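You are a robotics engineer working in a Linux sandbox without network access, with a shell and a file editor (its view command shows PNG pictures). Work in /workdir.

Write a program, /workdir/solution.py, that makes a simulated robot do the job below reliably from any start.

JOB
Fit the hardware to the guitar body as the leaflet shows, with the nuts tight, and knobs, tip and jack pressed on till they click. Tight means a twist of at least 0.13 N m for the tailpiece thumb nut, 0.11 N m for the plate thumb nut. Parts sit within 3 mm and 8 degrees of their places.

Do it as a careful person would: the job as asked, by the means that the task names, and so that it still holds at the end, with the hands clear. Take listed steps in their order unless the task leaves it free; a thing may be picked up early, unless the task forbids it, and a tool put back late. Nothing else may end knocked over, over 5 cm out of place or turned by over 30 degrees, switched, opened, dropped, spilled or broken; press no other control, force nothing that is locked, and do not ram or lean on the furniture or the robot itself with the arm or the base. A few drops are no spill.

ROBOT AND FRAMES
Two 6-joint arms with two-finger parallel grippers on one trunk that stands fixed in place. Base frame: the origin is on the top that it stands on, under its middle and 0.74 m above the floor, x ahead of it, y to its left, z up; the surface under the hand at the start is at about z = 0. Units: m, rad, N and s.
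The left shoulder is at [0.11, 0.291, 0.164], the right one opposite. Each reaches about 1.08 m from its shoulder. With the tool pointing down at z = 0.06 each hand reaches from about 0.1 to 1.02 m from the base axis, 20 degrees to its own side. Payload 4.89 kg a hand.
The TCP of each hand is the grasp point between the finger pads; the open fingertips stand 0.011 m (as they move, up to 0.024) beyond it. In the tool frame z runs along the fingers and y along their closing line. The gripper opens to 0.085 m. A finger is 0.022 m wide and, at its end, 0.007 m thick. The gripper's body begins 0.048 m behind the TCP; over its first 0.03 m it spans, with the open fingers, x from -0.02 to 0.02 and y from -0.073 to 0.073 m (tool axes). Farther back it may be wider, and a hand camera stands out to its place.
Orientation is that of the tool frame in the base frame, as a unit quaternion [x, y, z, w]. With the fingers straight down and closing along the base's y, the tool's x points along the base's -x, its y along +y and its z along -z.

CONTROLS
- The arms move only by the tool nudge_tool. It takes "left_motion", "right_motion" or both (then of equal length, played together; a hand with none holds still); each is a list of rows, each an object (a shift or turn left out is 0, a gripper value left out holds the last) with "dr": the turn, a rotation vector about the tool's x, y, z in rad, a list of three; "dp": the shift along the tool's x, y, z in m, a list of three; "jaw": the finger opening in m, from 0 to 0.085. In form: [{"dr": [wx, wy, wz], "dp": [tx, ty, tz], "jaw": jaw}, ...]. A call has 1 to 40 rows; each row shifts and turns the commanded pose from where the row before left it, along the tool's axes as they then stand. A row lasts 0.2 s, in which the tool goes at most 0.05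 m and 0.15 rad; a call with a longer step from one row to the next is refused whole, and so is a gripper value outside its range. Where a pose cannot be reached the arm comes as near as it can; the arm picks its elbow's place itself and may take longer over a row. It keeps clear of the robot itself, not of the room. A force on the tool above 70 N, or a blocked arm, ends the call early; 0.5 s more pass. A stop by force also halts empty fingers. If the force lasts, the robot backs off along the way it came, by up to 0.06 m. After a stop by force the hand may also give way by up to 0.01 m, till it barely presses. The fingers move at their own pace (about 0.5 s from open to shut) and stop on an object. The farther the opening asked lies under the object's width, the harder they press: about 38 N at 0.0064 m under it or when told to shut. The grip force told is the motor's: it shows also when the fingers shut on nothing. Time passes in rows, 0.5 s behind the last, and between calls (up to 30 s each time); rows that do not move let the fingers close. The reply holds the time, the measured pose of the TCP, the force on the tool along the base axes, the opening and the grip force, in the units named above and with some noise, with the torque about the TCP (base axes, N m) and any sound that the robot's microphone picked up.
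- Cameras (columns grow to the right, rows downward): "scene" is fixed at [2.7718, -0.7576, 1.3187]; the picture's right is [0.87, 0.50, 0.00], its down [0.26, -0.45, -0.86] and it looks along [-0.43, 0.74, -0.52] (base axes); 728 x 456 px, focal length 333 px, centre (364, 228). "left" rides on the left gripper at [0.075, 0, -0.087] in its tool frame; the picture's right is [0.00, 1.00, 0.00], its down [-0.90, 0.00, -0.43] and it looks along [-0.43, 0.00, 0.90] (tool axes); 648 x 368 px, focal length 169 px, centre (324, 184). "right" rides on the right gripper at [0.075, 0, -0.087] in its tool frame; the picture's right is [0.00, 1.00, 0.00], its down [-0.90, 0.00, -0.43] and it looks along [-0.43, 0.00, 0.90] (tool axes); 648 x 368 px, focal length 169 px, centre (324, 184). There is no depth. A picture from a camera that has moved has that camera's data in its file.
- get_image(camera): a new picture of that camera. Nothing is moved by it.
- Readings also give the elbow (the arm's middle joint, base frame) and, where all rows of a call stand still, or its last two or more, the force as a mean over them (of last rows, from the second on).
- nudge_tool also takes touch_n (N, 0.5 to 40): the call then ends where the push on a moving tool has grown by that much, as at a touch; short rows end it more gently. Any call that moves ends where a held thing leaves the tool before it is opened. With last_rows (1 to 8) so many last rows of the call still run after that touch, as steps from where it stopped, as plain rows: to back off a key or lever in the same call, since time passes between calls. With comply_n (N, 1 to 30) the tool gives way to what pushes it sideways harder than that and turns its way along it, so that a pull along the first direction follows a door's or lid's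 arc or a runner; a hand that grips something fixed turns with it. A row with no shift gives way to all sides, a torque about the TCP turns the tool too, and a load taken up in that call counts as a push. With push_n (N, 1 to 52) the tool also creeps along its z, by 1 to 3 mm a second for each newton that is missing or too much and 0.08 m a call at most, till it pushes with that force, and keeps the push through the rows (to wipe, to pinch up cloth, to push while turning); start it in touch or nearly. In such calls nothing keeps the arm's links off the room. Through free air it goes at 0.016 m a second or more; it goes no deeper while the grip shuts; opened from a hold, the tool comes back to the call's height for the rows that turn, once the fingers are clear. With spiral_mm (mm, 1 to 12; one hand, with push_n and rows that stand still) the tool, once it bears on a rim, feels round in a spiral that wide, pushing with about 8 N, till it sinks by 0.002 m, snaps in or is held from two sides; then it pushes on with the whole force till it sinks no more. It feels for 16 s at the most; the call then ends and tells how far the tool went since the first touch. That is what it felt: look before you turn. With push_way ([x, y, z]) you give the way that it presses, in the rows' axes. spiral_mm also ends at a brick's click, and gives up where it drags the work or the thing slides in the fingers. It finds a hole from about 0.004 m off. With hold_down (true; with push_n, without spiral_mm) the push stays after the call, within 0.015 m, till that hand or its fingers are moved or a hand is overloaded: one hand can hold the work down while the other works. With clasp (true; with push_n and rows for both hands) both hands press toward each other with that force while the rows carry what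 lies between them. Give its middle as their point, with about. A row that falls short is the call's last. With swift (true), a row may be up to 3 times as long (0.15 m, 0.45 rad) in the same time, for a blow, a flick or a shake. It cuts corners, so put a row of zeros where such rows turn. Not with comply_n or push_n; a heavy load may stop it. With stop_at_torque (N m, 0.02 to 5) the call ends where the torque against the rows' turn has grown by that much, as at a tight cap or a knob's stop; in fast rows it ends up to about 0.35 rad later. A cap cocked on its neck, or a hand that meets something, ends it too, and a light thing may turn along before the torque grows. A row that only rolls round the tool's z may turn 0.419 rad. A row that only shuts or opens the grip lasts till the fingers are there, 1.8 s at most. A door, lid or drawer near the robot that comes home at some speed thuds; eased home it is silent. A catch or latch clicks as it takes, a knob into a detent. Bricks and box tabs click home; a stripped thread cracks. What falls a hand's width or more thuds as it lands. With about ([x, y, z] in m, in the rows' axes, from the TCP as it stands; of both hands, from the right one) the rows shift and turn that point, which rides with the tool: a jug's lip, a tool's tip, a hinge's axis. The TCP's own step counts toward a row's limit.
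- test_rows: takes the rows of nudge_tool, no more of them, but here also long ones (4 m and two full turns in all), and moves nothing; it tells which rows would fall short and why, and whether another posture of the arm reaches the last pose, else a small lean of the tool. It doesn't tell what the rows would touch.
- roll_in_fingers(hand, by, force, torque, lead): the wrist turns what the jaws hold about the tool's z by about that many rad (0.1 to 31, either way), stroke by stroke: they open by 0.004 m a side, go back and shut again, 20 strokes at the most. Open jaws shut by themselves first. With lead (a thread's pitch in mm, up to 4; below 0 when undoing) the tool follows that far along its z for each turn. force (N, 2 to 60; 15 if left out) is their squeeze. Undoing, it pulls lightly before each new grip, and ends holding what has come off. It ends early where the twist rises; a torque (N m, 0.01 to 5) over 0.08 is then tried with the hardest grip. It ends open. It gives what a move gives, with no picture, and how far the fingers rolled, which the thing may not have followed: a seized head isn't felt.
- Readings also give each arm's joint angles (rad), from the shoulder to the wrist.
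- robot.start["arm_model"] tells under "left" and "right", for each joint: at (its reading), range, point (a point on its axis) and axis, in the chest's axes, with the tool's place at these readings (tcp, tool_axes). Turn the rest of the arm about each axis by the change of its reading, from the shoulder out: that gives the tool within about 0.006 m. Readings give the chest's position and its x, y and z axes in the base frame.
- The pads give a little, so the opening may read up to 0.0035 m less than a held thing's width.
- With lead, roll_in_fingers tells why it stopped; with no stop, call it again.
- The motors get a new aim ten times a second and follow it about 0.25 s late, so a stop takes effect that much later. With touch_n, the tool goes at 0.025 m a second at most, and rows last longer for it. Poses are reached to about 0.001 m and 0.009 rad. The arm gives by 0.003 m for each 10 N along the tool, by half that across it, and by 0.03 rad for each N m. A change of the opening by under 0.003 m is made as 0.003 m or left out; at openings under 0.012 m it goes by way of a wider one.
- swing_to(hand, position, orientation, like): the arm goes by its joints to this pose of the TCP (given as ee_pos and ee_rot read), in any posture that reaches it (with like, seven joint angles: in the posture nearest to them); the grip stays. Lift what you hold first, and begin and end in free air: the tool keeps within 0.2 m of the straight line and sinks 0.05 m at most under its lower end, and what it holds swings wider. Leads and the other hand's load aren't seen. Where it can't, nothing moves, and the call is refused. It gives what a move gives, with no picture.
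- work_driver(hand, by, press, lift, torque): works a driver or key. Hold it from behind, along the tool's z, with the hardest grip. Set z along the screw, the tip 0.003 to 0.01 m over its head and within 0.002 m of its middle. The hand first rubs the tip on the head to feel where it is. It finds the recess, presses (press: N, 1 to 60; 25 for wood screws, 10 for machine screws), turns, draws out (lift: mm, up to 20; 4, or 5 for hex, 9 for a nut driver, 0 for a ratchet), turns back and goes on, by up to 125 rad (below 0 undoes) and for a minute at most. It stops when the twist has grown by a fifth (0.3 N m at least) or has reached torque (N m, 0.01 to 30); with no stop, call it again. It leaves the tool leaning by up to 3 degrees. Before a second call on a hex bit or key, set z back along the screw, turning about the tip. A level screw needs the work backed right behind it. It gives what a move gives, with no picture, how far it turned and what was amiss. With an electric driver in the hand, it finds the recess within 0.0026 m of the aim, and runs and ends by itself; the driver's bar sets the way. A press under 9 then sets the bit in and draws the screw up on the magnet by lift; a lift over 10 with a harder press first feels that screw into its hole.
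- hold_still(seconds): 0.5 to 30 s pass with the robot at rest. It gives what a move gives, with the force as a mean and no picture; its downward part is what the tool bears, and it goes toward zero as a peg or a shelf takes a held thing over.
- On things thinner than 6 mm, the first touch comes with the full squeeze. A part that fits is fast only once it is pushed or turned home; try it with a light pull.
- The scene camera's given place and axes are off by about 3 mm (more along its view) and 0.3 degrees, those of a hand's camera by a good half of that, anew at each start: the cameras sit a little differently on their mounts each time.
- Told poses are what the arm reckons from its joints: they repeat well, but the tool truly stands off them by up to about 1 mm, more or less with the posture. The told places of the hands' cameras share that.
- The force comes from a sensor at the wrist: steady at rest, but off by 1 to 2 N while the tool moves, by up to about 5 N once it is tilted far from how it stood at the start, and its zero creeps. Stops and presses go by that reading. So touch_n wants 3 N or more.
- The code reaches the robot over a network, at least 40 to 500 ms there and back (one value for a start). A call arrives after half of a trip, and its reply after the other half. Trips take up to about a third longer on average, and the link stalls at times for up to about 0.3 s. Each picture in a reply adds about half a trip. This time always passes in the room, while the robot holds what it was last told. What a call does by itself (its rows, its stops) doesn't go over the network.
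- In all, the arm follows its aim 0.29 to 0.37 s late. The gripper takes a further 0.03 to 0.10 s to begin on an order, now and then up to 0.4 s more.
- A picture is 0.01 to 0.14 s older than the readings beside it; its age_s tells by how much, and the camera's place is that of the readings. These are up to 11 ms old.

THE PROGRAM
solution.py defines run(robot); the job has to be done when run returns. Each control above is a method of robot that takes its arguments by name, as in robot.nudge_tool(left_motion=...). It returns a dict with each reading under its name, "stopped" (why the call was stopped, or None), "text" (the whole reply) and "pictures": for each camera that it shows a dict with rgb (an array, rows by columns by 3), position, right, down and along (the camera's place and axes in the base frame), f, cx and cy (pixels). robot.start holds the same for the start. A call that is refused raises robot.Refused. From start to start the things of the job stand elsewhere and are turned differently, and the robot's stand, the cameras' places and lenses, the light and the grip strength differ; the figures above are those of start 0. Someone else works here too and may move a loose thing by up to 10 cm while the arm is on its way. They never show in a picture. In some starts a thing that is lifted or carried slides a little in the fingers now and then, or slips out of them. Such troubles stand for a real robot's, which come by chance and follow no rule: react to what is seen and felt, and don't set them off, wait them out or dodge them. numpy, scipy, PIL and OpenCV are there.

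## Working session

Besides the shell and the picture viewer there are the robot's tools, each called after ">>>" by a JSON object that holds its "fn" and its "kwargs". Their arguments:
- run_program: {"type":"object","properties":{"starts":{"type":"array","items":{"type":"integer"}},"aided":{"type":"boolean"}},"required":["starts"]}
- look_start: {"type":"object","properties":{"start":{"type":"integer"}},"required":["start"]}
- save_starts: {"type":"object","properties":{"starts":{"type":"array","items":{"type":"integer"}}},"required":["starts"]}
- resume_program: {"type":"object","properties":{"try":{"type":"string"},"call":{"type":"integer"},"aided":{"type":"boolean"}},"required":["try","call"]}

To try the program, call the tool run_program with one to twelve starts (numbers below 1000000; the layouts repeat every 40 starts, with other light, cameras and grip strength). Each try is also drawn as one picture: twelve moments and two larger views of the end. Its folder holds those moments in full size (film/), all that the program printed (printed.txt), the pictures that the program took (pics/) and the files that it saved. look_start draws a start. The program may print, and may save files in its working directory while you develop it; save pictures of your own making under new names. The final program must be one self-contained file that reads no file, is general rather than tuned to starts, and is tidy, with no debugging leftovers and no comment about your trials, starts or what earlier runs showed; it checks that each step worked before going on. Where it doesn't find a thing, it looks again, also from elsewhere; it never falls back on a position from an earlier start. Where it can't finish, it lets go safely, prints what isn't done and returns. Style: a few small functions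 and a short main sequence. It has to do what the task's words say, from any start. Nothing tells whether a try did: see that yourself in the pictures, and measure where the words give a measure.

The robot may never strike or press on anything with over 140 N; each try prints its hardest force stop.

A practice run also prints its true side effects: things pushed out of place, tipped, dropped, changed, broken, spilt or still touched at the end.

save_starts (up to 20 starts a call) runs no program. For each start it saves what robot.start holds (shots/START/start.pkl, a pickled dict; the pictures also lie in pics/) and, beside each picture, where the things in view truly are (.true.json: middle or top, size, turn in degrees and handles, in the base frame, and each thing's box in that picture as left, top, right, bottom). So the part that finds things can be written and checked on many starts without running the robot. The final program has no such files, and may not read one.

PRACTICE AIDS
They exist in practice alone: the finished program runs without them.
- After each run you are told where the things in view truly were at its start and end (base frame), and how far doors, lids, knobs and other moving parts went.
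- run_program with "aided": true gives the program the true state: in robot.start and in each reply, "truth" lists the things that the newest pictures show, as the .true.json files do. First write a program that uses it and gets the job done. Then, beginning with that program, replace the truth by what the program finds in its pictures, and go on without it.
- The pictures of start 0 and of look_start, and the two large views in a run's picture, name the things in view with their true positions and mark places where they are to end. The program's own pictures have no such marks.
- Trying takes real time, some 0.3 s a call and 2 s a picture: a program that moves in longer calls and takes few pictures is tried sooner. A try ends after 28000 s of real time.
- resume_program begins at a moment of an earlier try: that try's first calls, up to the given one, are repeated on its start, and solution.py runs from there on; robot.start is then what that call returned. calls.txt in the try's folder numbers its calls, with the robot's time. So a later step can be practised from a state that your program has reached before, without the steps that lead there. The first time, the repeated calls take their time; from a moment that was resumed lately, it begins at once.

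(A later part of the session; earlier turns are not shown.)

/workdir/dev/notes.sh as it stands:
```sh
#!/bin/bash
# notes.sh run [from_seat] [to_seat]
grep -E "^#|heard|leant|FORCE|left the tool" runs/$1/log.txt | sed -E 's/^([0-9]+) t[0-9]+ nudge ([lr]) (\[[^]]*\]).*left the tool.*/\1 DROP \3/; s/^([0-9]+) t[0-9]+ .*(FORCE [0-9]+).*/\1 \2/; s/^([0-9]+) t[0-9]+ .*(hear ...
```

>>> {"fn": "run_program", "kwargs": {"starts": [14,0,22,17,10,1,23,24,19,5], "aided": true}}

```text
start 14: the program ran to its end; ended at 1138 s after 429 calls; force stops 0; side effects: none; picture: runs/035_start14/film.png
truly, at the start (base frame, m): bare guitar body middle [0.609, 0.267, 0.034], turned 90.0 degrees; cream pickup middle [0.749, -0.055, 0.023], turned 177.0 degrees; pickup ring middle [0.583, -0.047, 0.013], turned 177.0 degrees; black pickup middle [0.671, -0.051, 0.023], turned 177.0 degrees; pickup ring middle [0.498, -0.042, 0.013], turned 177.0 degrees; guitar bridge middle [0.719, -0.127, 0.016], turned -93.0 degrees; tailpiece middle [0.584, -0.157, 0.016], turned -42.0 degrees; control plate middle [0.605, 0.557, 0.024], turned -162.0 degrees; switch tip middle [0.542, 0.677, 0.018], turned 92.0 degrees; orange patch cord middle [0.381, 0.764, 0.012]; blue patch cord middle [0.307, 0.764, 0.012]; green band t-shirt middle [0.461, -0.344, 0.046], its own corners (two of the hem, then the upper outer ends) [[0.363, -0.301, 0.002], [0.395, -0.32, 0.001], [0.365, -0.384, 0.03], [0.365, -0.369, 0.004]], the middle of its top edge [0.52, -0.365, 0.079], 13% lying open; teal lead board middle [0.27, 0.725, 0.005], turned 90.0 degrees; yellow patch cord middle [0.159, 0.764, 0.012]; green parts board middle [0.618, -0.084, 0.005], turned 87.0 degrees;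 patch bay middle [0.56, -0.3, -0.156], turned 90.0 degrees
truly, at the end (base frame, m): bare guitar body middle [0.635, 0.327, 0.034], turned 83.0 degrees; cream pickup middle [0.628, 0.266, 0.042], turned 83.0 degrees; pickup ring middle [0.583, -0.047, 0.013], turned 177.0 degrees; black pickup middle [0.639, 0.351, 0.042], turned 83.0 degrees; pickup ring middle [0.498, -0.042, 0.013], turned 177.0 degrees; guitar bridge middle [0.719, -0.127, 0.016], turned -93.0 degrees; tailpiece middle [0.584, -0.157, 0.016], turned -42.0 degrees; control plate middle [0.596, 0.618, 0.024], turned -172.0 degrees; tailpiece thumb nut middle [0.767, 0.636, 0.015], turned -59.0 degrees; plate thumb nut middle [0.607, 0.691, 0.014], turned -32.0 degrees; guitar knob middle [0.612, 0.656, 0.018], turned 83.0 degrees; guitar knob middle [0.611, 0.739, 0.018], turned 143.0 degrees; guitar knob middle [0.56, 0.662, 0.018], turned 83.0 degrees; switch tip middle [0.566, 0.72, 0.018], turned 83.0 degrees
truly, parts that move: brown mailer front wall turns from 90 (shut) to 0 (open) degrees: 0 at the start, 0 to 0 on the way, 0 at the end
[(0, 'n'), (1, 'n')] [0, 1] shoved True 1138

start 0: the program ran to its end; ended at 962 s after 399 calls; force stops 0; side effects: none; picture: runs/035_start0/film.png
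truly, at the start (base frame, m): bare guitar body middle [0.562, 0.27, 0.034], turned 90.0 degrees; cream pickup middle [0.733, -0.029, 0.023], turned 180.0 degrees; pickup ring middle [0.535, -0.037, 0.013], turned 179.0 degrees; black pickup middle [0.623, -0.038, 0.023], turned 179.0 degrees; pickup ring middle [0.449, -0.035, 0.013], turned 179.0 degrees; guitar bridge middle [0.718, -0.131, 0.016], turned -102.0 degrees; tailpiece middle [0.529, -0.118, 0.016], turned -84.0 degrees; control plate middle [0.57, 0.558, 0.024], turned -180.0 degrees; tailpiece thumb nut middle [0.704, 0.591, 0.015], turned 14.0 degrees; tailpiece thumb nut middle [0.725, 0.633, 0.015], turned 3.0 degrees; barrel jack middle [0.444, 0.713, 0.02], turned 175.0 degrees; plate thumb nut middle [0.597, 0.622, 0.014], turned 90.0 degrees; plate thumb nut middle [0.563, 0.696, 0.014], turned -145.0 degrees; guitar knob middle [0.558, 0.607, 0.018], turned 62.0 degrees; guitar knob middle [0.641, 0.64, 0.018], turned 74.0 degrees; guitar knob middle [0.496, 0.634, 0.018], turned -9.0 degrees
truly, at the end (base frame, m): bare guitar body middle [0.581, 0.29, 0.034], turned 87.0 degrees; cream pickup middle [0.578, 0.228, 0.042], turned 88.0 degrees; pickup ring middle [0.535, -0.037, 0.013], turned 179.0 degrees; black pickup middle [0.582, 0.314, 0.042], turned 88.0 degrees; pickup ring middle [0.449, -0.035, 0.013], turned 179.0 degrees; guitar bridge middle [0.718, -0.131, 0.016], turned -102.0 degrees; tailpiece middle [0.529, -0.118, 0.016], turned -84.0 degrees; control plate middle [0.57, 0.558, 0.024], turned -180.0 degrees; barrel jack middle [0.444, 0.713, 0.02], turned 175.0 degrees; plate thumb nut middle [0.597, 0.622, 0.014], turned 90.0 degrees; plate thumb nut middle [0.563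, 0.696, 0.014], turned -145.0 degrees; guitar knob middle [0.558, 0.607, 0.018], turned 62.0 degrees; guitar knob middle [0.496, 0.634, 0.018], turned -9.0 degrees; switch tip middle [0.491, 0.68, 0.018], turned 90.0 degrees
truly, parts that move: brown mailer front wall turns from 90 (shut) to 0 (open) degrees: 0 at the start, 0 to 0 on the way, 0 at the end
[(0, 'n'), (1, 'n')] [0, 1] shoved False 962

start 22: the program ran to its end; ended at 1151 s after 437 calls; force stops 0; side effects: none; picture: runs/035_start22/film.png
truly, at the start (base frame, m): bare guitar body middle [0.62, 0.223, 0.034], turned 89.0 degrees; cream pickup middle [0.751, -0.14, 0.023], turned 92.0 degrees; pickup ring middle [0.589, -0.126, 0.013], turned -171.0 degrees; black pickup middle [0.653, -0.109, 0.023], turned 11.0 degrees; pickup ring middle [0.386, -0.067, 0.004], turned 160.0 degrees; guitar bridge middle [0.64, -0.213, 0.016], turned -79.0 degrees; tailpiece middle [0.477, -0.17, 0.016], turned -9.0 degrees; control plate middle [0.625, 0.516, 0.024], turned -180.0 degrees; tailpiece thumb nut middle [0.696, 0.612, 0.015], turned -15.0 degrees; tailpiece thumb nut middle [0.742, 0.598, 0.015], turned -110.0 degrees; barrel jack middle [0.47, 0.69, 0.009], turned 8.0 degrees; plate thumb nut middle [0.652, 0.58, 0.014], turned 90.0 degrees; guitar knob middle [0.615, 0.596, 0.018], turned -14.0 degrees; guitar knob middle [0.599, 0.638, 0.018], turned 90.0 degrees; guitar knob middle [0.555, 0.636, 0.018], turned -65.0 degrees; green parts board middle [0.631, -0.156, 0.005], turned 99.0 degrees
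truly, at the end (base frame, m): bare guitar body middle [0.67, 0.268, 0.034], turned 78.0 degrees; cream pickup middle [0.658, 0.207, 0.042], turned -102.0 degrees; pickup ring middle [0.589, -0.126, 0.013], turned -171.0 degrees; black pickup middle [0.676, 0.292, 0.042], turned -103.0 degrees; pickup ring middle [0.386, -0.067, 0.004], turned 160.0 degrees; guitar bridge middle [0.64, -0.213, 0.016], turned -79.0 degrees; tailpiece middle [0.477, -0.17, 0.016], turned -9.0 degrees; control plate middle [0.63, 0.534, 0.024], turned -179.0 degrees; bridge collar middle [0.778, 0.645, 0.013], turned 89.0 degrees; barrel jack middle [0.47, 0.699, 0.01], turned 1.0 degrees; guitar knob middle [0.601, 0.656, 0.018], turned 91.0 degrees; guitar knob middle [0.557, 0.653, 0.018], turned -64.0 degrees
[(0, 'n'), (1, 'n')] [0, 1] shoved False 1151

start 17: the program ran to its end; ended at 1121 s after 438 calls; force stops 0; side effects: none; picture: runs/035_start17/film.png
truly, at the start (base frame, m): bare guitar body middle [0.579, 0.278, 0.034], turned 89.0 degrees; cream pickup middle [0.732, -0.02, 0.023], turned -23.0 degrees; pickup ring middle [0.532, -0.038, 0.013], turned -180.0 degrees; black pickup middle [0.595, -0.014, 0.023], turned 170.0 degrees; pickup ring middle [0.392, -0.02, 0.012], turned 60.0 degrees; guitar bridge middle [0.716, -0.176, 0.015], turned -180.0 degrees; tailpiece middle [0.635, -0.12, 0.016], turned 55.0 degrees; control plate middle [0.57, 0.558, 0.024], turned -180.0 degrees; bridge collar middle [0.724, 0.61, 0.013], turned -60.0 degrees; bridge collar middle [0.495, 0.666, 0.013], turned 121.0 degrees; tailpiece thumb nut middle [0.546, 0.702, 0.015], turned -122.0 degrees; tailpiece thumb nut middle [0.65, 0.68,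 0.015], turned 90.0 degrees; barrel jack middle [0.468, 0.727, 0.009], turned 149.0 degrees; plate thumb nut middle [0.659, 0.632, 0.014], turned -12.0 degrees; plate thumb nut middle [0.596, 0.597, 0.014], turned -107.0 degrees; guitar knob middle [0.532, 0.615, 0.018], turned 11.0 degrees
truly, at the end (base frame, m): bare guitar body middle [0.579, 0.278, 0.034], turned 89.0 degrees; cream pickup middle [0.579, 0.217, 0.042], turned -91.0 degrees; pickup ring middle [0.533, -0.038, 0.013], turned -180.0 degrees; black pickup middle [0.58, 0.303, 0.042], turned 89.0 degrees; pickup ring middle [0.396, -0.026, 0.012], turned 80.0 degrees; guitar bridge middle [0.58, 0.349, 0.059], turned 89.0 degrees; tailpiece middle [0.636, -0.119, 0.016], turned 55.0 degrees; control plate middle [0.57, 0.558, 0.024], turned 180.0 degrees; tailpiece thumb nut middle [0.546, 0.702, 0.015], turned -122.0 degrees; barrel jack middle [0.468, 0.727, 0.009], turned 149.0 degrees; guitar knob middle [0.532, 0.615, 0.018], turned 11.0 degrees; guitar knob middle [0.491, 0.622, 0.018], turned 90.0 degrees; switch tip middle [0.535, 0.653, 0.015], turned -30.0 degrees
[(0, ''), (1, ''), (4, ''), (5, ''), (7, 'n')] [0, 1, 4, 5, 7] shoved False 1121

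start 10: the program ran to its end; ended at 616 s after 278 calls; force stops 0; side effects: none; picture: runs/035_start10/film.png
truly, at the start (base frame, m): bare guitar body middle [0.628, 0.227, 0.034], turned 91.0 degrees; cream pickup middle [0.445, -0.222, 0.02], turned -180.0 degrees; pickup ring middle [0.584, -0.089, 0.013], turned -180.0 degrees; black pickup middle [0.672, -0.089, 0.023], turned -180.0 degrees; pickup ring middle [0.498, -0.089, 0.013], turned -180.0 degrees; guitar bridge middle [0.726, -0.155, 0.016], turned -93.0 degrees; tailpiece middle [0.55, -0.188, 0.016], turned 90.0 degrees; control plate middle [0.62, 0.508, 0.024], turned -180.0 degrees; tailpiece thumb nut middle [0.7, 0.572, 0.015], turned 90.0 degrees; tailpiece thumb nut middle [0.7, 0.63, 0.015], turned 90.0 degrees; barrel jack middle [0.557, 0.678, 0.009], turned 168.0 degrees; guitar knob middle [0.603, 0.562, 0.018], turned -142.0 degrees; guitar knob middle [0.594, 0.63, 0.018], turned 90.0 degrees; guitar knob middle [0.541, 0.572, 0.018], turned 90.0 degrees; green parts board middle [0.62, -0.125, 0.005], turned 90.0 degrees; green band t-shirt middle [0.461, -0.394, 0.046], its own corners (two of the hem, then the upper outer ends) [[0.363, -0.351, 0.002], [0.395, -0.37, 0.001], [0.365, -0.434, 0.03], [0.365, -0.419, 0.004]], the middle of its top edge [0.52, -0.415, 0.079], 13% lying open
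truly, at the end (base frame, m): bare guitar body middle [0.628, 0.227, 0.034], turned 91.0 degrees; cream pickup middle [0.63, 0.166, 0.042], turned 91.0 degrees; pickup ring middle [0.584, -0.089, 0.013], turned -180.0 degrees; black pickup middle [0.629, 0.252, 0.042], turned 91.0 degrees; pickup ring middle [0.498, -0.089, 0.013], turned -180.0 degrees; guitar bridge middle [0.726, -0.155, 0.016], turned -93.0 degrees; tailpiece middle [0.625, 0.348, 0.053], turned 92.0 degrees; control plate middle [0.62, 0.508, 0.024], turned -180.0 degrees; barrel jack middle [0.557, 0.678, 0.009], turned 168.0 degrees; guitar knob middle [0.594, 0.63, 0.018], turned 90.0 degrees; guitar knob middle [0.541, 0.572, 0.018], turned 90.0 degrees; switch tip middle [0.542, 0.603, 0.015], turned 95.0 degrees
[(0, ''), (1, ''), (6, 'n')] [0, 1, 6] shoved False 616

start 1: the program ran to its end; ended at 1086 s after 425 calls; force stops 0; side effects: none; picture: runs/035_start1/film.png
truly, at the start (base frame, m): bare guitar body middle [0.602, 0.179, 0.034], turned 91.0 degrees; cream pickup middle [0.72, -0.282, 0.021], turned 166.0 degrees; pickup ring middle [0.583, -0.143, 0.013], turned -179.0 degrees; black pickup middle [0.67, -0.121, 0.023], turned 20.0 degrees; pickup ring middle [0.497, -0.145, 0.013], turned -179.0 degrees; guitar bridge middle [0.785, -0.26, 0.016], turned 19.0 degrees; tailpiece middle [0.529, -0.218, 0.016], turned 91.0 degrees; control plate middle [0.62, 0.458, 0.024], turned 180.0 degrees; tailpiece thumb nut middle [0.766, 0.481, 0.015], turned 28.0 degrees; tailpiece thumb nut middle [0.7, 0.58, 0.015], turned 90.0 degrees; guitar knob middle [0.594, 0.522, 0.018], turned 90.0 degrees; guitar knob middle [0.598, 0.564, 0.018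], turned -168.0 degrees; guitar knob middle [0.541, 0.522, 0.018], turned 90.0 degrees; green parts board middle [0.62, -0.178, 0.005], turned 91.0 degrees; pink jack plug middle [0.25, 0.546, 0.016], turned 178.0 degrees; blue jack plug middle [0.29, 0.546, 0.016], turned 1.0 degrees
truly, at the end (base frame, m): bare guitar body middle [0.6, 0.181, 0.034], turned 93.0 degrees; cream pickup middle [0.72, -0.282, 0.021], turned 166.0 degrees; pickup ring middle [0.583, -0.143, 0.013], turned -179.0 degrees; black pickup middle [0.67, -0.121, 0.023], turned 20.0 degrees; pickup ring middle [0.497, -0.145, 0.013], turned -179.0 degrees; guitar bridge middle [0.785, -0.26, 0.016], turned 19.0 degrees; tailpiece middle [0.594, 0.302, 0.053], turned 92.0 degrees; control plate middle [0.62, 0.458, 0.024], turned 180.0 degrees; bridge collar middle [0.579, 0.603, 0.013], turned 152.0 degrees; tailpiece thumb nut middle [0.553, 0.299, 0.065], turned -1.0 degrees; tailpiece thumb nut middle [0.635, 0.303, 0.065], turned 89.0 degrees; barrel jack middle [0.667, 0.36, 0.042], turned -110.0 degrees; guitar knob middle [0.594, 0.522, 0.018], turned 90.0 degrees; guitar knob middle [0.598, 0.564, 0.018], turned -168.0 degrees; guitar knob middle [0.541, 0.522, 0.018], turned 90.0 degrees; switch tip middle [0.541, 0.58, 0.018], turned 90.0 degrees
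truly, parts that move: brown mailer right outer wall turns from 90 (shut) to 0 (open) degrees: 0 at the start, 0 to 0 on the way, 0 at the end; brown mailer right inner wall turns from 90 (shut) to 0 (open) degrees: 0 at the start, 0 to 0 on the way, 0 at the end; brown mailer front wall turns from 90 (shut) to 0 (open) degrees: 0 at the start, 0 to 0 on the way, 0 at the end; brown mailer left front ear turns from 90 (shut) to 0 (open) degrees: -0 at the start, -0 to -0 on the way, -0 at the end
[(6, ''), (8, ''), (9, ''), (10, 't')] [6, 8, 9, 10] shoved False 1086

start 23: the program ran to its end; ended at 974 s after 333 calls; force stops 0; side effects: none; picture: runs/035_start23/film.png
truly, at the start (base frame, m): bare guitar body middle [0.579, 0.276, 0.034], turned 90.0 degrees; cream pickup middle [0.719, -0.064, 0.023], turned -74.0 degrees; pickup ring middle [0.533, -0.04, 0.013], turned 180.0 degrees; black pickup middle [0.621, -0.04, 0.023], turned 180.0 degrees; pickup ring middle [0.315, -0.02, 0.004], turned -21.0 degrees; guitar bridge middle [0.594, -0.168, 0.016], turned 172.0 degrees; tailpiece middle [0.498, -0.139, 0.016], turned 90.0 degrees; control plate middle [0.57, 0.558, 0.024], turned 180.0 degrees; bridge collar middle [0.641, 0.682, 0.013], turned -47.0 degrees; bridge collar middle [0.692, 0.688, 0.013], turned 9.0 degrees; tailpiece thumb nut middle [0.636, 0.625, 0.015], turned -166.0 degrees; tailpiece thumb nut middle [0.694, 0.58, 0.015], turned -178.0 degrees; barrel jack middle [0.449, 0.689, 0.02], turned -4.0 degrees; plate thumb nut middle [0.597, 0.622, 0.014], turned 90.0 degrees; plate thumb nut middle [0.597, 0.68, 0.014], turned 90.0 degrees; guitar knob middle [0.544, 0.622, 0.018], turned 90.0 degrees
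truly, at the end (base frame, m): bare guitar body middle [0.577, 0.277, 0.034], turned 90.0 degrees; cream pickup middle [0.719, -0.064, 0.023], turned -74.0 degrees; pickup ring middle [0.533, -0.04, 0.013], turned 180.0 degrees; black pickup middle [0.621, -0.04, 0.023], turned 180.0 degrees; pickup ring middle [0.325, -0.23, 0.004], turned 7.0 degrees; guitar bridge middle [0.594, -0.168, 0.016], turned 172.0 degrees; tailpiece middle [0.575, 0.399, 0.053], turned 91.0 degrees; control plate middle [0.57, 0.558, 0.024], turned 180.0 degrees; tailpiece thumb nut middle [0.535, 0.398, 0.065], turned -167.0 degrees; tailpiece thumb nut middle [0.617, 0.399, 0.065], turned 172.0 degrees; barrel jack middle [0.65, 0.454, 0.042], turned -22.0 degrees; plate thumb nut middle [0.597, 0.68, 0.014], turned 90.0 degrees; guitar knob middle [0.556, 0.704, 0.018], turned -52.0 degrees; guitar knob middle [0.507, 0.613, 0.018], turned -59.0 degrees
[(6, ''), (8, ''), (9, ''), (10, 't')] [6, 8, 9, 10] shoved False 974

start 24: the program ran to its end; ended at 933 s after 297 calls; force stops 0; side effects: none; picture: runs/035_start24/film.png
truly, at the start (base frame, m): bare guitar body middle [0.618, 0.17, 0.034], turned 90.0 degrees; cream pickup middle [0.777, -0.139, 0.023], turned -24.0 degrees; pickup ring middle [0.584, -0.139, 0.013], turned 180.0 degrees; black pickup middle [0.672, -0.139, 0.023], turned 180.0 degrees; pickup ring middle [0.371, -0.136, 0.004], turned 79.0 degrees; guitar bridge middle [0.744, -0.247, 0.016], turned 150.0 degrees; tailpiece middle [0.466, -0.224, 0.016], turned 96.0 degrees; control plate middle [0.62, 0.458, 0.024], turned 180.0 degrees; tailpiece thumb nut middle [0.714, 0.524, 0.015], turned 39.0 degrees; tailpiece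 thumb nut middle [0.675, 0.512, 0.015], turned 88.0 degrees; barrel jack middle [0.467, 0.59, 0.02], turned 2.0 degrees; plate thumb nut middle [0.641, 0.542, 0.014], turned -22.0 degrees; guitar knob middle [0.594, 0.522, 0.018], turned 90.0 degrees; guitar knob middle [0.594, 0.58, 0.018], turned 90.0 degrees; guitar knob middle [0.543, 0.548, 0.018], turned 39.0 degrees; green parts board middle [0.62, -0.175, 0.005], turned 90.0 degrees
truly, at the end (base frame, m): bare guitar body middle [0.616, 0.17, 0.034], turned 89.0 degrees; cream pickup middle [0.777, -0.139, 0.023], turned -24.0 degrees; pickup ring middle [0.584, -0.139, 0.013], turned 180.0 degrees; black pickup middle [0.672, -0.139, 0.023], turned 180.0 degrees; pickup ring middle [0.371, -0.189, 0.004], turned 120.0 degrees; guitar bridge middle [0.744, -0.247, 0.016], turned 150.0 degrees; tailpiece middle [0.466, -0.224, 0.016], turned 96.0 degrees; control plate middle [0.52, 0.273, 0.048], turned 89.0 degrees; barrel jack middle [0.467, 0.59, 0.02], turned 2.0 degrees; guitar knob middle [0.594, 0.522, 0.018], turned 90.0 degrees; guitar knob middle [0.594, 0.58, 0.018], turned 90.0 degrees; guitar knob middle [0.543, 0.548, 0.018], turned 38.0 degrees; green band t-shirt middle [0.461, -0.444, 0.046], its own corners (two of the hem, then the upper outer ends) [[0.363, -0.401, 0.002], [0.395, -0.42, 0.001], [0.365, -0.484, 0.03], [0.365, -0.469, 0.004]], the middle of its top edge [0.52, -0.465, 0.079], 13% lying open
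[(11, ''), (12, ''), (13, ''), (14, 't')] [11, 12, 13, 14] shoved False 932

start 19: the program ran to its end; ended at 623 s after 286 calls; force stops 0; side effects: none; picture: runs/035_start19/film.png
truly, at the start (base frame, m): bare guitar body middle [0.623, 0.219, 0.034], turned 88.0 degrees; cream pickup middle [0.75, -0.089, 0.023], turned -180.0 degrees; pickup ring middle [0.584, -0.089, 0.013], turned -180.0 degrees; black pickup middle [0.672, -0.089, 0.023], turned -180.0 degrees; pickup ring middle [0.498, -0.089, 0.013], turned -180.0 degrees; guitar bridge middle [0.678, -0.212, 0.016], turned 43.0 degrees; tailpiece middle [0.54, -0.207, 0.016], turned -20.0 degrees; control plate middle [0.735, 0.513, 0.024], turned 2.0 degrees; bridge collar middle [0.583, 0.583, 0.013], turned 167.0 degrees; tailpiece thumb nut middle [0.761, 0.641, 0.015], turned 40.0 degrees; tailpiece thumb nut middle [0.562, 0.516, 0.015], turned -64.0 degrees; barrel jack middle [0.442, 0.641, 0.009], turned -95.0 degrees; plate thumb nut middle [0.659, 0.566, 0.014], turned -145.0 degrees; guitar knob middle [0.618, 0.569, 0.018], turned -172.0 degrees; guitar knob middle [0.586, 0.622, 0.018], turned 78.0 degrees; guitar knob middle [0.541, 0.572, 0.018], turned 90.0 degrees
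truly, at the end (base frame, m): bare guitar body middle [0.623, 0.219, 0.034], turned 88.0 degrees; cream pickup middle [0.622, 0.157, 0.042], turned 89.0 degrees; pickup ring middle [0.584, -0.089, 0.013], turned 180.0 degrees; black pickup middle [0.624, 0.243, 0.042], turned 88.0 degrees; pickup ring middle [0.623, 0.242, 0.048], turned -92.0 degrees; guitar bridge middle [0.678, -0.212, 0.016], turned 43.0 degrees; tailpiece middle [0.54, -0.207, 0.016], turned -20.0 degrees; control plate middle [0.735, 0.513, 0.024], turned 2.0 degrees; tailpiece thumb nut middle [0.761, 0.641, 0.015], turned 40.0 degrees; barrel jack middle [0.442, 0.641, 0.009], turned -95.0 degrees; guitar knob middle [0.586, 0.622, 0.018], turned 78.0 degrees; guitar knob middle [0.541, 0.572, 0.018], turned 90.0 degrees
[(0, ''), (1, ''), (2, 'n')] [0, 1, 2] shoved False 623

start 5: the program ran to its end; ended at 397 s after 169 calls; force stops 2, the hardest at 86 N; side effects: none; picture: runs/035_start5/film.png
truly, at the start (base frame, m): bare guitar body middle [0.568, 0.32, 0.034], turned 90.0 degrees; cream pickup middle [0.71, 0.044, 0.023], turned -100.0 degrees; pickup ring middle [0.546, 0.021, 0.013], turned 26.0 degrees; black pickup middle [0.622, 0.011, 0.023], turned 180.0 degrees; pickup ring middle [0.408, 0.021, 0.013], turned 11.0 degrees; guitar bridge middle [0.743, -0.137, 0.007], turned -59.0 degrees; tailpiece middle [0.407, -0.097, 0.016], turned -147.0 degrees; control plate middle [0.57, 0.608, 0.024], turned 180.0 degrees; bridge collar middle [0.64, 0.681, 0.013], turned 158.0 degrees; bridge collar middle [0.724, 0.748, 0.013], turned -162.0 degrees; tailpiece thumb nut middle [0.587, 0.706, 0.015], turned 165.0 degrees; tailpiece thumb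 nut middle [0.696, 0.608, 0.015], turned 52.0 degrees; barrel jack middle [0.612, 0.822, 0.009], turned -54.0 degrees; plate thumb nut middle [0.597, 0.672, 0.014], turned 90.0 degrees; plate thumb nut middle [0.526, 0.679, 0.014], turned 62.0 degrees; guitar knob middle [0.668, 0.745, 0.018], turned 94.0 degrees
truly, at the end (base frame, m): bare guitar body middle [0.571, 0.289, 0.034], turned 93.0 degrees; cream pickup middle [0.711, 0.04, 0.023], turned -100.0 degrees; pickup ring middle [0.546, 0.019, 0.013], turned 26.0 degrees; black pickup middle [0.622, 0.008, 0.023], turned 179.0 degrees; pickup ring middle [0.408, 0.02, 0.013], turned 10.0 degrees; guitar bridge middle [0.743, -0.137, 0.007], turned -59.0 degrees; tailpiece middle [0.406, -0.098, 0.016], turned -148.0 degrees; control plate middle [0.469, 0.385, 0.048], turned 93.0 degrees; tailpiece thumb nut middle [0.587, 0.707, 0.015], turned 166.0 degrees; barrel jack middle [0.612, 0.822, 0.009], turned -54.0 degrees; plate thumb nut middle [0.597, 0.673, 0.014], turned 90.0 degrees; plate thumb nut middle [0.526, 0.68, 0.014], turned 62.0 degrees; guitar knob middle [0.544, 0.731, 0.018], turned 90.0 degrees; switch tip middle [0.491, 0.73, 0.018], turned 90.0 degrees
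[(11, 't')] [11] shoved True 397
```

```bash
cd /workdir; for s in 22 14 0; do echo "--- $s"; bash dev/notes.sh 035_start$s 0 | tr '|' '\n' | grep -vE "^[0-9]+ (see|arrivals|measure|sight|check)" | tr '\n' '|' | cut -c1-2300; echo; done; echo "--- 5"; bash dev/notes.sh 035_start5 0 | cut -c1-2500; grep -B4 -A3 FORCE runs/035_start5/log.txt | cut -c1-220
```

```text
--- 22
===== 0 cream pickup t106|68 touch 7.3|69 TROUBLE the fingers did not close on a part |79 touch -1.0|81 pick r 35.2 at [31 0 4] h0.09|83 touch 0.6|85 relaid|94 touch 0.2|96 pick l 34.8 at [0 0 4]|98 GAPDROP|99 TROUBLE a part slipped from the fingers [696 -2 80]|124 touch 0.4|126 pick r 28.8 at [31 -3 0]|128 touch 3.5|130 relaid|149 touch -0.2|151 pick l 28.0 at [0 10 -0]|153 touch 10.0|156 relaid|162 touch -0.5|164 pick l 28.0 at [0 10 0]|166 touch 2.2|169 relaid|175 touch -1.1|177 pick l 35.2 at [0 0 -7]|179 touch 0.6|182 relaid|192 body moved [18.8 17.6] -2.1|212 touch -0.7|214 pick l 34.8 at [0 0 -7]|216 touch 0.8|219 relaid|245 touch -0.3|247 pick l 28.0 at [0 -10 0]|249 touch 0.8|252 relaid|260 touch 0.2|262 pick l 34.8 at [0 0 4]|269 touch -0.3|271 landed|275 touch -0.1|276 HOME|===== 1 black pickup t725|287 touch -0.0|289 pick r 35.2 at [0 0 4]|291 touch 0.9|293 relaid|302 touch -0.4|304 pick l 34.8 at [0 0 4]|306 GAPDROP|307 TROUBLE a part slipped from the fingers [703 14 80]|328 touch -0.2|330 pick r 28.0 at [0 3 -0] h0.08|332 touch -1.5|334 relaid|353 touch 0.1|355 pick l 28.0 at [0 -10 0]|357 touch 0.7|360 relaid|370 body moved [36 25.7] -8.88|392 touch -0.2|394 pick l 35.2 at [0 -0 4]|396 touch 2.6|398 relaid|406 touch -1.0|408 pick l 34.8 at [0 0 4]|419 touch 0.1|421 landed|425 touch -0.1|426 HOME|436 leaflet [186 23] -> [222 287]||

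--- 14
===== 0 cream pickup t113|70 touch 1.6|72 pick r 34.8 at [0 0 4]|74 touch 2.1|76 relaid|85 touch -0.2|87 pick l 34.8 at [0 0 4]|89 GAPDROP|90 TROUBLE a part slipped from the fingers [653 41 80]|99 touch -0.0|101 pick r 34.8 at [0 0 4] h0.13|103 touch 0.6|105 relaid|114 touch -0.4|116 pick l 35.1 at [0 0 4]|122 touch 15.0|123 spiral 10 [-1.7 0.3 -15.4] found|125 landed|129 touch -0.4|130 HOME|===== 1 black pickup t330|141 touch -0.6|143 pick r 34.8 at [0 0 4]|145 touch 0.1|147 relaid|156 touch -0.3|158 pick l 34.8 at [0 0 4]|160 GAPDROP|161 TROUBLE a part slipped from the fingers [685 49 80]|195 leaflet [179 15] -> [184 121]|198 touch 34.0|199 TROUBLE the fingers did not close on a part |210 leaflet [184 121] -> [182 20]|240 leaflet [182 20] -> [186 121]|244 touch 38.6|245 TROUBLE the fingers did not close on a part |256 leaflet [186 121] -> [182 17]|278 touch -0.1|279 touch 1.4|287 body moved [0 27.6] -0.24|287 SHOVED True|315 leaflet [182 17] -> [183 128]|318 touch 40.1|319 TROUBLE the fingers did not close on a part |330 leaflet [183 128] -> [182 23]|356 leaflet [182 23] -> [183 121]|359 touch 11.4|362 pick r 28.1 at [-31 3 0] h2.13|364 touch 14.0|366 relaid|377 leaflet [183 121] -> [182 17]|383 touch -1.3|385 pick l 28.1 at [0 10 0]|387 touch -0.1|390 relaid|398 touch -1.0|400 pick l 34.8 at [0 0 4]|408 body moved [28.6 32.8] -7.18|411 touch -0.1|413 landed|417 touch -0.3|418 HOME|428 leaflet [182 17] -> [222 278]||

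--- 0
===== 0 cream pickup t98|68 touch -0.2|70 pick r 34.9 at [0 0 4] h0.37|72 touch 0.3|74 relaid|83 touch -0.1|85 pick l 34.9 at [0 0 4]|87 GAPDROP|88 TROUBLE a part slipped from the fingers [637 48 80]|97 touch 11.9|100 pick r 28.0 at [0 3 0] h0.30|102 touch 13.2|104 relaid|123 touch -0.7|125 pick l 28.0 at [0 10 0]|127 touch 8.8|130 relaid|140 body moved [19.5 20] -2.53|206 leaflet [183 8] -> [183 121]|266 leaflet [183 121] -> [183 20]|286 touch -0.9|288 pick l 28.0 at [0 -10 0]|290 touch 1.1|293 relaid|301 touch -0.1|303 pick l 34.9 at [0 0 4]|310 touch -0.3|312 landed|316 touch 0.0|317 HOME|===== 1 black pickup t753|328 touch 1.7|330 pick r 34.9 at [0 0 4]|332 touch 1.3|334 relaid|343 touch -0.8|345 pick l 34.9 at [0 0 4]|347 GAPDROP|348 TROUBLE a part slipped from the fingers [599 68 80]|357 touch -1.6|359 pick r 34.9 at [0 0 4]|361 touch -0.6|363 relaid|372 touch -0.3|374 pick l 34.9 at [0 0 4]|381 touch -0.2|383 landed|387 touch 0.0|388 HOME|398 leaflet [183 20] -> [176 192]||

--- 5
===== 11 control plate t102|61 sight 0 ++---|65 see 0 1.12 /0.64 [263 -3 -19] tilt 0 e[1 -1 0] tt0|67 measure 1.06|69 touch 0.7|71 pick l 34.0 at [0 0 -7]|73 GAPDROP|74 TROUBLE a part slipped from the fingers [555 556 80]|80 see 1 0.07 /0.04 [221 11 -27] tilt 63 [0.5 0.3 0.9] e[-0 -2 -0] tt61|86 arrivals [216 10] e[1 -7 -2] tt61|90 see 2 0.72 /0.41 [222 11 -26] tilt 57 e[-0 -1 0] tt61|92 touch 0.0|93 touch 2.6|101 body moved [1.4 -27.8] 0.6|101 SHOVED True|109 see 3 0.48 /0.35 [250 9 -26] tilt 58 e[-0 -1 0] tt61|112 touch 0.1|114 pick l 2.4 at [-0 -10 -3] h0.08|116 touch -0.2|119 relaid|123 see 4 1.08 /0.54 [180 3 15] tilt 0 e[0 -1 -1] tt0|125 measure 1.09|127 touch -0.1|129 pick l 34.0 at [0 0 -7]|131 check 0.73 [0.1 0.3]|137 touch 9.6|138 spiral 10 [-0.6 0 -6.2] found|140 landed|144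 FORCE 86|144 touch -0.1|147 touch 8.4|150 body moved [0.9 -3] 2.17|152 touch -0.1|153 push 12 [0 0 -0.1] |156 touch -0.1|157 push 12 [0 0 -0.2] |158 HOME|168 leaflet [178 19] -> [190 262]|
# 16 leaflet [194. 256.] -> [178.  19.]
17 t38 nudge l [600.1 239.7 360.8] -0.1 f [ 0.  -0.4  0.3] w84.8 g0   
18 picture left
19 t42 nudge l [566.3 518.5  92.6] -0.1 f [-0.1  0.4  0.5] w0.0 g27   
20 t46 nudge l [566.8 518.7  66.7] -0.1 f [-0.1 -0.1  0.4] w0.0 g0 {'touch_n': 5} FORCE 70 r20 
# 20 touch -0.8
21 t48 nudge l [566.2 518.  106.6] -0.1 f [0.1 0.4 0.1] w0.0 g0   
22 t50 nudge l [560.3 375.5 144. ] 0.0 f [ 0.2 -0.3  0.3] w85.2 g0   
--
# 140 landed
141 t320 nudge l [624.5 356.8 132.1] 0.9 f [0.2 0.1 0.1] w85.2 g0   
142 picture left
143 t323 nudge l [469.2 481.9  94. ] -89.1 f [ 0.3 -0.2  0.1] w0.0 g28   
144 t328 nudge l [469.3 481.5  69.3] -89.1 f [0.  0.2 0.7] w0.0 g25 {'touch_n': 5} FORCE 86 r20 
# 144 touch -0.1
145 t329 nudge l [469.2 481.6 109.2] -89.1 f [ 0.1  0.2 -0.2] w0.0 g29   
146 t332 nudge l [471.8 298.8  95.2] -89.1 f [0.3 0.  0. ] w0.0 g28   
```

```bash
cd /workdir; grep -h -oE "FORCE [0-9]+ r[0-9]+" -r runs/02[89]_*/log.txt runs/03*/log.txt | wc -l; grep -E "FORCE [0-9]+ r" runs/029_*/log.txt runs/03*/log.txt | sed -E 's/runs.//; s/.log.txt//' | cut -c1-190; echo; grep -c "touch_n" runs/033_*/log.txt | awk -F: '{s+=$2} END{print s}'; grep "body moved" runs/03[1-5]_*/log.txt | python3 -c "
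import sys,re
for l in sys.stdin:
    m=re.search(r'\[(.*)\] (\S+)',l); v=[float(x) for x in m.group(1).split()]
    if max(map(abs,v))>8: print(l.strip().replace('runs/','').replace('/log.txt',''))
"
```

```text
21
029_start25:221 t510 nudge r [376.8  -7.8  31.4] 68.5 f [ 0.1 -0.5  0.9] w40.9 g0  FORCE 70 r1 
030_start1:693 t1495 nudge l [711.5 407.8  36.4] 59.7 f [-2.4 -0.9  0.4] tq [ 0.17 -0.41  0.04] w7.8 g0  FORCE 70 r1 
030_start1:705 t1513 nudge l [717.5 403.9  36.3] 59.9 f [-5.7 -1.7 13.2] w0.0 g4  FORCE 70 r1 
030_start17:1015 t2426 nudge l [484.1 730.5  36.5] -170.5 [-2.4 14.8] f [1.7 0.5 0.9] w12.4 g0  FORCE 70 r1 
031_start36:436 t990 nudge r [ 502.9 -187.8   35.8] 9.7 [-10.5   2. ] f [0.7 0.6 6.1] w6.0 g31  FORCE 70 r1 
032_start78:249 t616 nudge r [548.5 230.9 100.6] 89.7 [2.8 6.2] f [20.7 -7.  11.7] tq [ 0.89  2.53 -0.19] w50.8 g40  FORCE 129 r2 
032_start78:252 t619 nudge r [545.5 269.4 121.3] 88.9 [2.1 4.6] f [ 0.1  0.4 -0.4] w50.8 g39  FORCE 154 r2 
032_start78:254 t622 nudge r [554.5 266.5 162.8] 90.9 [2.4 4.1] f [-0.2  0.5 -0.6] w50.8 g40  FORCE 95 r2 
032_start78:256 t624 nudge r [543.7 275.6 163. ] 90.3 [4.7 2.3] f [1.1 0.  2.4] w50.4 g39  FORCE 88 r3 
032_start78:258 t626 nudge r [539.1 275.8 164.3] 90.7 [3.3 1.4] f [ 0.4 -0.4  2.2] w50.4 g39  FORCE 90 r2 
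032_start78:260 t629 nudge r [538.  277.6 164.5] 90.5 [ 3.  -0.4] f [-0.4 -1.   5.6] w50.4 g40  FORCE 88 r3 
032_start78:262 t631 nudge r [537.4 279.6 164.4] 90.5 [ 3.2 -0.9] f [-2.  -1.   5.3] w50.4 g39  FORCE 88 r2 
032_start78:264 t633 nudge r [536.8 280.1 165.2] 90.6 [ 2.  -0.6] f [0.6 1.9 4.8] w50.4 g40  FORCE 89 r2 
032_start78:266 t636 nudge r [536.3 279.6 164.4] 90.6 [ 2.5 -1. ] f [-1.2 -0.7  5.9] w50.4 g39  FORCE 82 r3 
032_start78:268 t638 nudge r [536.6 280.4 164.4] 90.5 [ 3.2 -1.6] f [0.3 0.6 1.1] w50.4 g39  FORCE 89 r3 
032_start78:270 t641 nudge r [536.4 280.5 164.3] 90.6 [ 3.3 -1.7] f [-0.6  2.4  4. ] w50.4 g40  FORCE 91 r3 
032_start78:272 t644 nudge r [535.7 280.5 164.2] 90.7 [ 2.6 -1.9] f [1.2 1.2 3.6] w50.4 g40  FORCE 87 r2 
032_start78:274 t646 nudge r [535.6 280.4 164.5] 90.8 [ 2.5 -1.7] f [-0.2  0.9  4. ] w50.4 g40  FORCE 89 r3 
032_start78:276 t648 nudge r [536.5 280.4 164.3] 90.8 [ 2.7 -1.5] f [1.5 0.7 5.3] w50.4 g40  FORCE 92 r2 
035_start5:20 t46 nudge l [566.8 518.7  66.7] -0.1 f [-0.1 -0.1  0.4] w0.0 g0 {'touch_n': 5} FORCE 70 r20 
035_start5:144 t328 nudge l [469.3 481.5  69.3] -89.1 f [0.  0.2 0.7] w0.0 g25 {'touch_n': 5} FORCE 86 r20 

1829
032_start63:# 635 body moved [20.  34.4] -2.84
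034_start0:# 182 body moved [  0.1 -27.8] 0.13
034_start1:# 367 body moved [  1.2 -24.2] 0.51
034_start12:# 191 body moved [ -0.2 -28.1] -0.61
034_start15:# 175 body moved [ -1.  -26.8] 0.04
034_start19:# 91 body moved [ -1.4 -28.5] -0.26
034_start23:# 107 body moved [  0.7 -26.1] 0.56
034_start24:# 247 body moved [ -0.2 -24.7] 0.04
034_start5:# 101 body moved [  3.2 -26.7] 1.78
035_start0:# 140 body moved [19.5 20. ] -2.53
035_start14:# 287 body moved [ 0.  27.6] -0.24
035_start14:# 408 body moved [28.6 32.8] -7.18
035_start22:# 192 body moved [18.8 17.6] -2.1
035_start22:# 370 body moved [36.  25.7] -8.88
035_start5:# 101 body moved [  1.4 -27.8] 0.6
```

```bash
cd /workdir; awk '$1>=353 && $1<=371 || ($1=="#" && $2>=353 && $2<=371)' runs/035_start22/log.txt | cut -c1-210; awk '$1>=123 && $1<=141 || ($1=="#" && $2>=123 && $2<=141)' runs/035_start0/log.txt | cut -c1-210
```

```text
353 t953 nudge l [547.1 195.5  95.8] 86.6 f [ 1.8  0.7 -0.3] w38.4 g0 {'touch_n': 5}  
# 353 touch 0.1
354 t955 nudge l [547.  195.5  95.8] 87.1 f [1.9 0.8 0. ] w28.0 g36   
355 t957 nudge l [547.1 195.5 111.5] 87.1 f [ 2.   1.2 -2.1] w28.0 g35 {'touch_n': 12}  
# 355 pick l 28.0 at [  0. -10.   0.]
356 t962 nudge l [646.6 466.  109.3] -3.1 [-54.6   3.1] f [ 1.  -1.5 -4.9] w28.0 g36   
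357 t967 nudge l [646.2 465.3  84.8] -3.1 [-54.6   3.1] f [ 1.1 -1.  -3.1] w28.0 g36 {'touch_n': 5} TOUCH r19 
# 357 touch 0.7
358 t968 nudge l [646.3 465.1  85.7] -3.1 [-54.7   3.1] f [ 1.  -1.5 -3.9] w31.2 g0   
359 t972 nudge l [648.2 494.8  85.7] -3.1 [-54.6   3.1] f [ 0.9 -1.  -4.3] tq [-0.42  0.13 -0.08] w31.2 g0   
360 t973 nudge l [648.3 494.5 125.7] -3.4 [-54.6   3.5] f [ 0.4 -1.3 -4. ] tq [-0.38  0.09 -0.04] w31.2 g0   
# 360 relaid
361 t978 nudge l [597.7 481.  125.4] 86.8 f [ 2.2  0.6 -0.9] w85.2 g0   
362 picture left
363 t980 nudge l [700.4 524.2 124.9] 86.6 f [ 1.5  0.8 -0.8] w85.2 g0   
364 picture left
# 364 see 35 0.41 /0.31 [174.   3.  20.] tilt 25 [0.7 0.7 6.5] e[-0. -1.  1.] tt23
365 t987 nudge l [696. 302. 133.] -3.7 f [ 1.6  0.9 -1. ] w85.2 g0   
366 picture left
367 t990 nudge l [598.7 240.6 360.8] 0.1 f [ 1.5  0.8 -1. ] w85.2 g0   
368 picture left
369 t993 nudge l [739.2 318.2 133.4] -12.3 f [ 1.6  0.9 -0.5] w85.2 g0   
370 picture left
# 370 body moved [36.  25.7] -8.88
371 t997 nudge l [578.8 340.3 260.5] 90.2 f [ 1.8  0.7 -0.5] w85.2 g0   
123 t310 nudge l [471.1 217.5  95.5] 89.7 f [ 0.1  0.6 -0.8] w38.4 g0 {'touch_n': 5}  
# 123 touch -0.7
124 t312 nudge l [471.  217.5  95.7] 89.7 f [ 0.1  0.  -0.7] w28.0 g37   
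125 t314 nudge l [470.6 217.4 111.5] 89.7 f [-0.1  0.4 -2.1] w28.0 g37 {'touch_n': 12}  
# 125 pick l 28.0 at [ 0. 10.  0.]
126 t319 nudge l [555.1 493.5 108.5] 0.0 [-54.8  -0.1] f [ 0.   2.  -1.9] w28.0 g37   
127 t322 nudge l [554.8 493.3  92.6] 0.0 [-55.   -0.2] f [ 0.7  1.9 -0.8] w28.0 g37 {'touch_n': 5} TOUCH r13 
# 127 touch 8.8
128 t324 nudge l [554.9 493.1  93.5] -0.1 [-55.   -0.1] f [ 0.6  2.  -1.6] w31.2 g0   
129 t327 nudge l [555.3 522.9  94.1] -0.1 [-55.1  -0.2] f [-0.2  1.4 -1.1] w31.2 g0   
130 t328 nudge l [555.6 524.3 134. ] -0.1 [-55.   -0.2] f [ 0.1  1.4 -1.4] w31.2 g0   
# 130 relaid
131 t333 nudge l [505.4 505.  125.5] 90.0 f [ 0.4  0.2 -0.7] w85.3 g0   
132 picture left
133 t335 nudge l [606.7 555.6 124.8] 89.9 f [ 0.1  0.6 -0.3] w85.3 g0   
134 picture left
# 134 see 9 0.13 /0.11 [169.  24.  21.] tilt 135 [0.5 0.6 0.5] e[-2. -2. -0.] tt63
135 t341 nudge l [615.  331.8 132.8] -0.3 f [ 0.5  0.4 -1.1] w85.3 g0   
136 picture left
137 t343 nudge l [599.7 241.7 361.2] -0.2 f [ 0.4  0.5 -0.7] w85.3 g0   
138 picture left
139 t346 nudge l [636.4 350.  132.9] -2.3 [-0.3  0.5] f [-0.2  0.4 -0.3] w85.3 g0   
140 picture left
# 140 body moved [19.5 20. ] -2.53
141 t350 nudge l [579.3 368.4 260.2] 89.9 [-0.  -0.6] f [ 0.8 -0.2 -1.3] w85.3 g0   
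```

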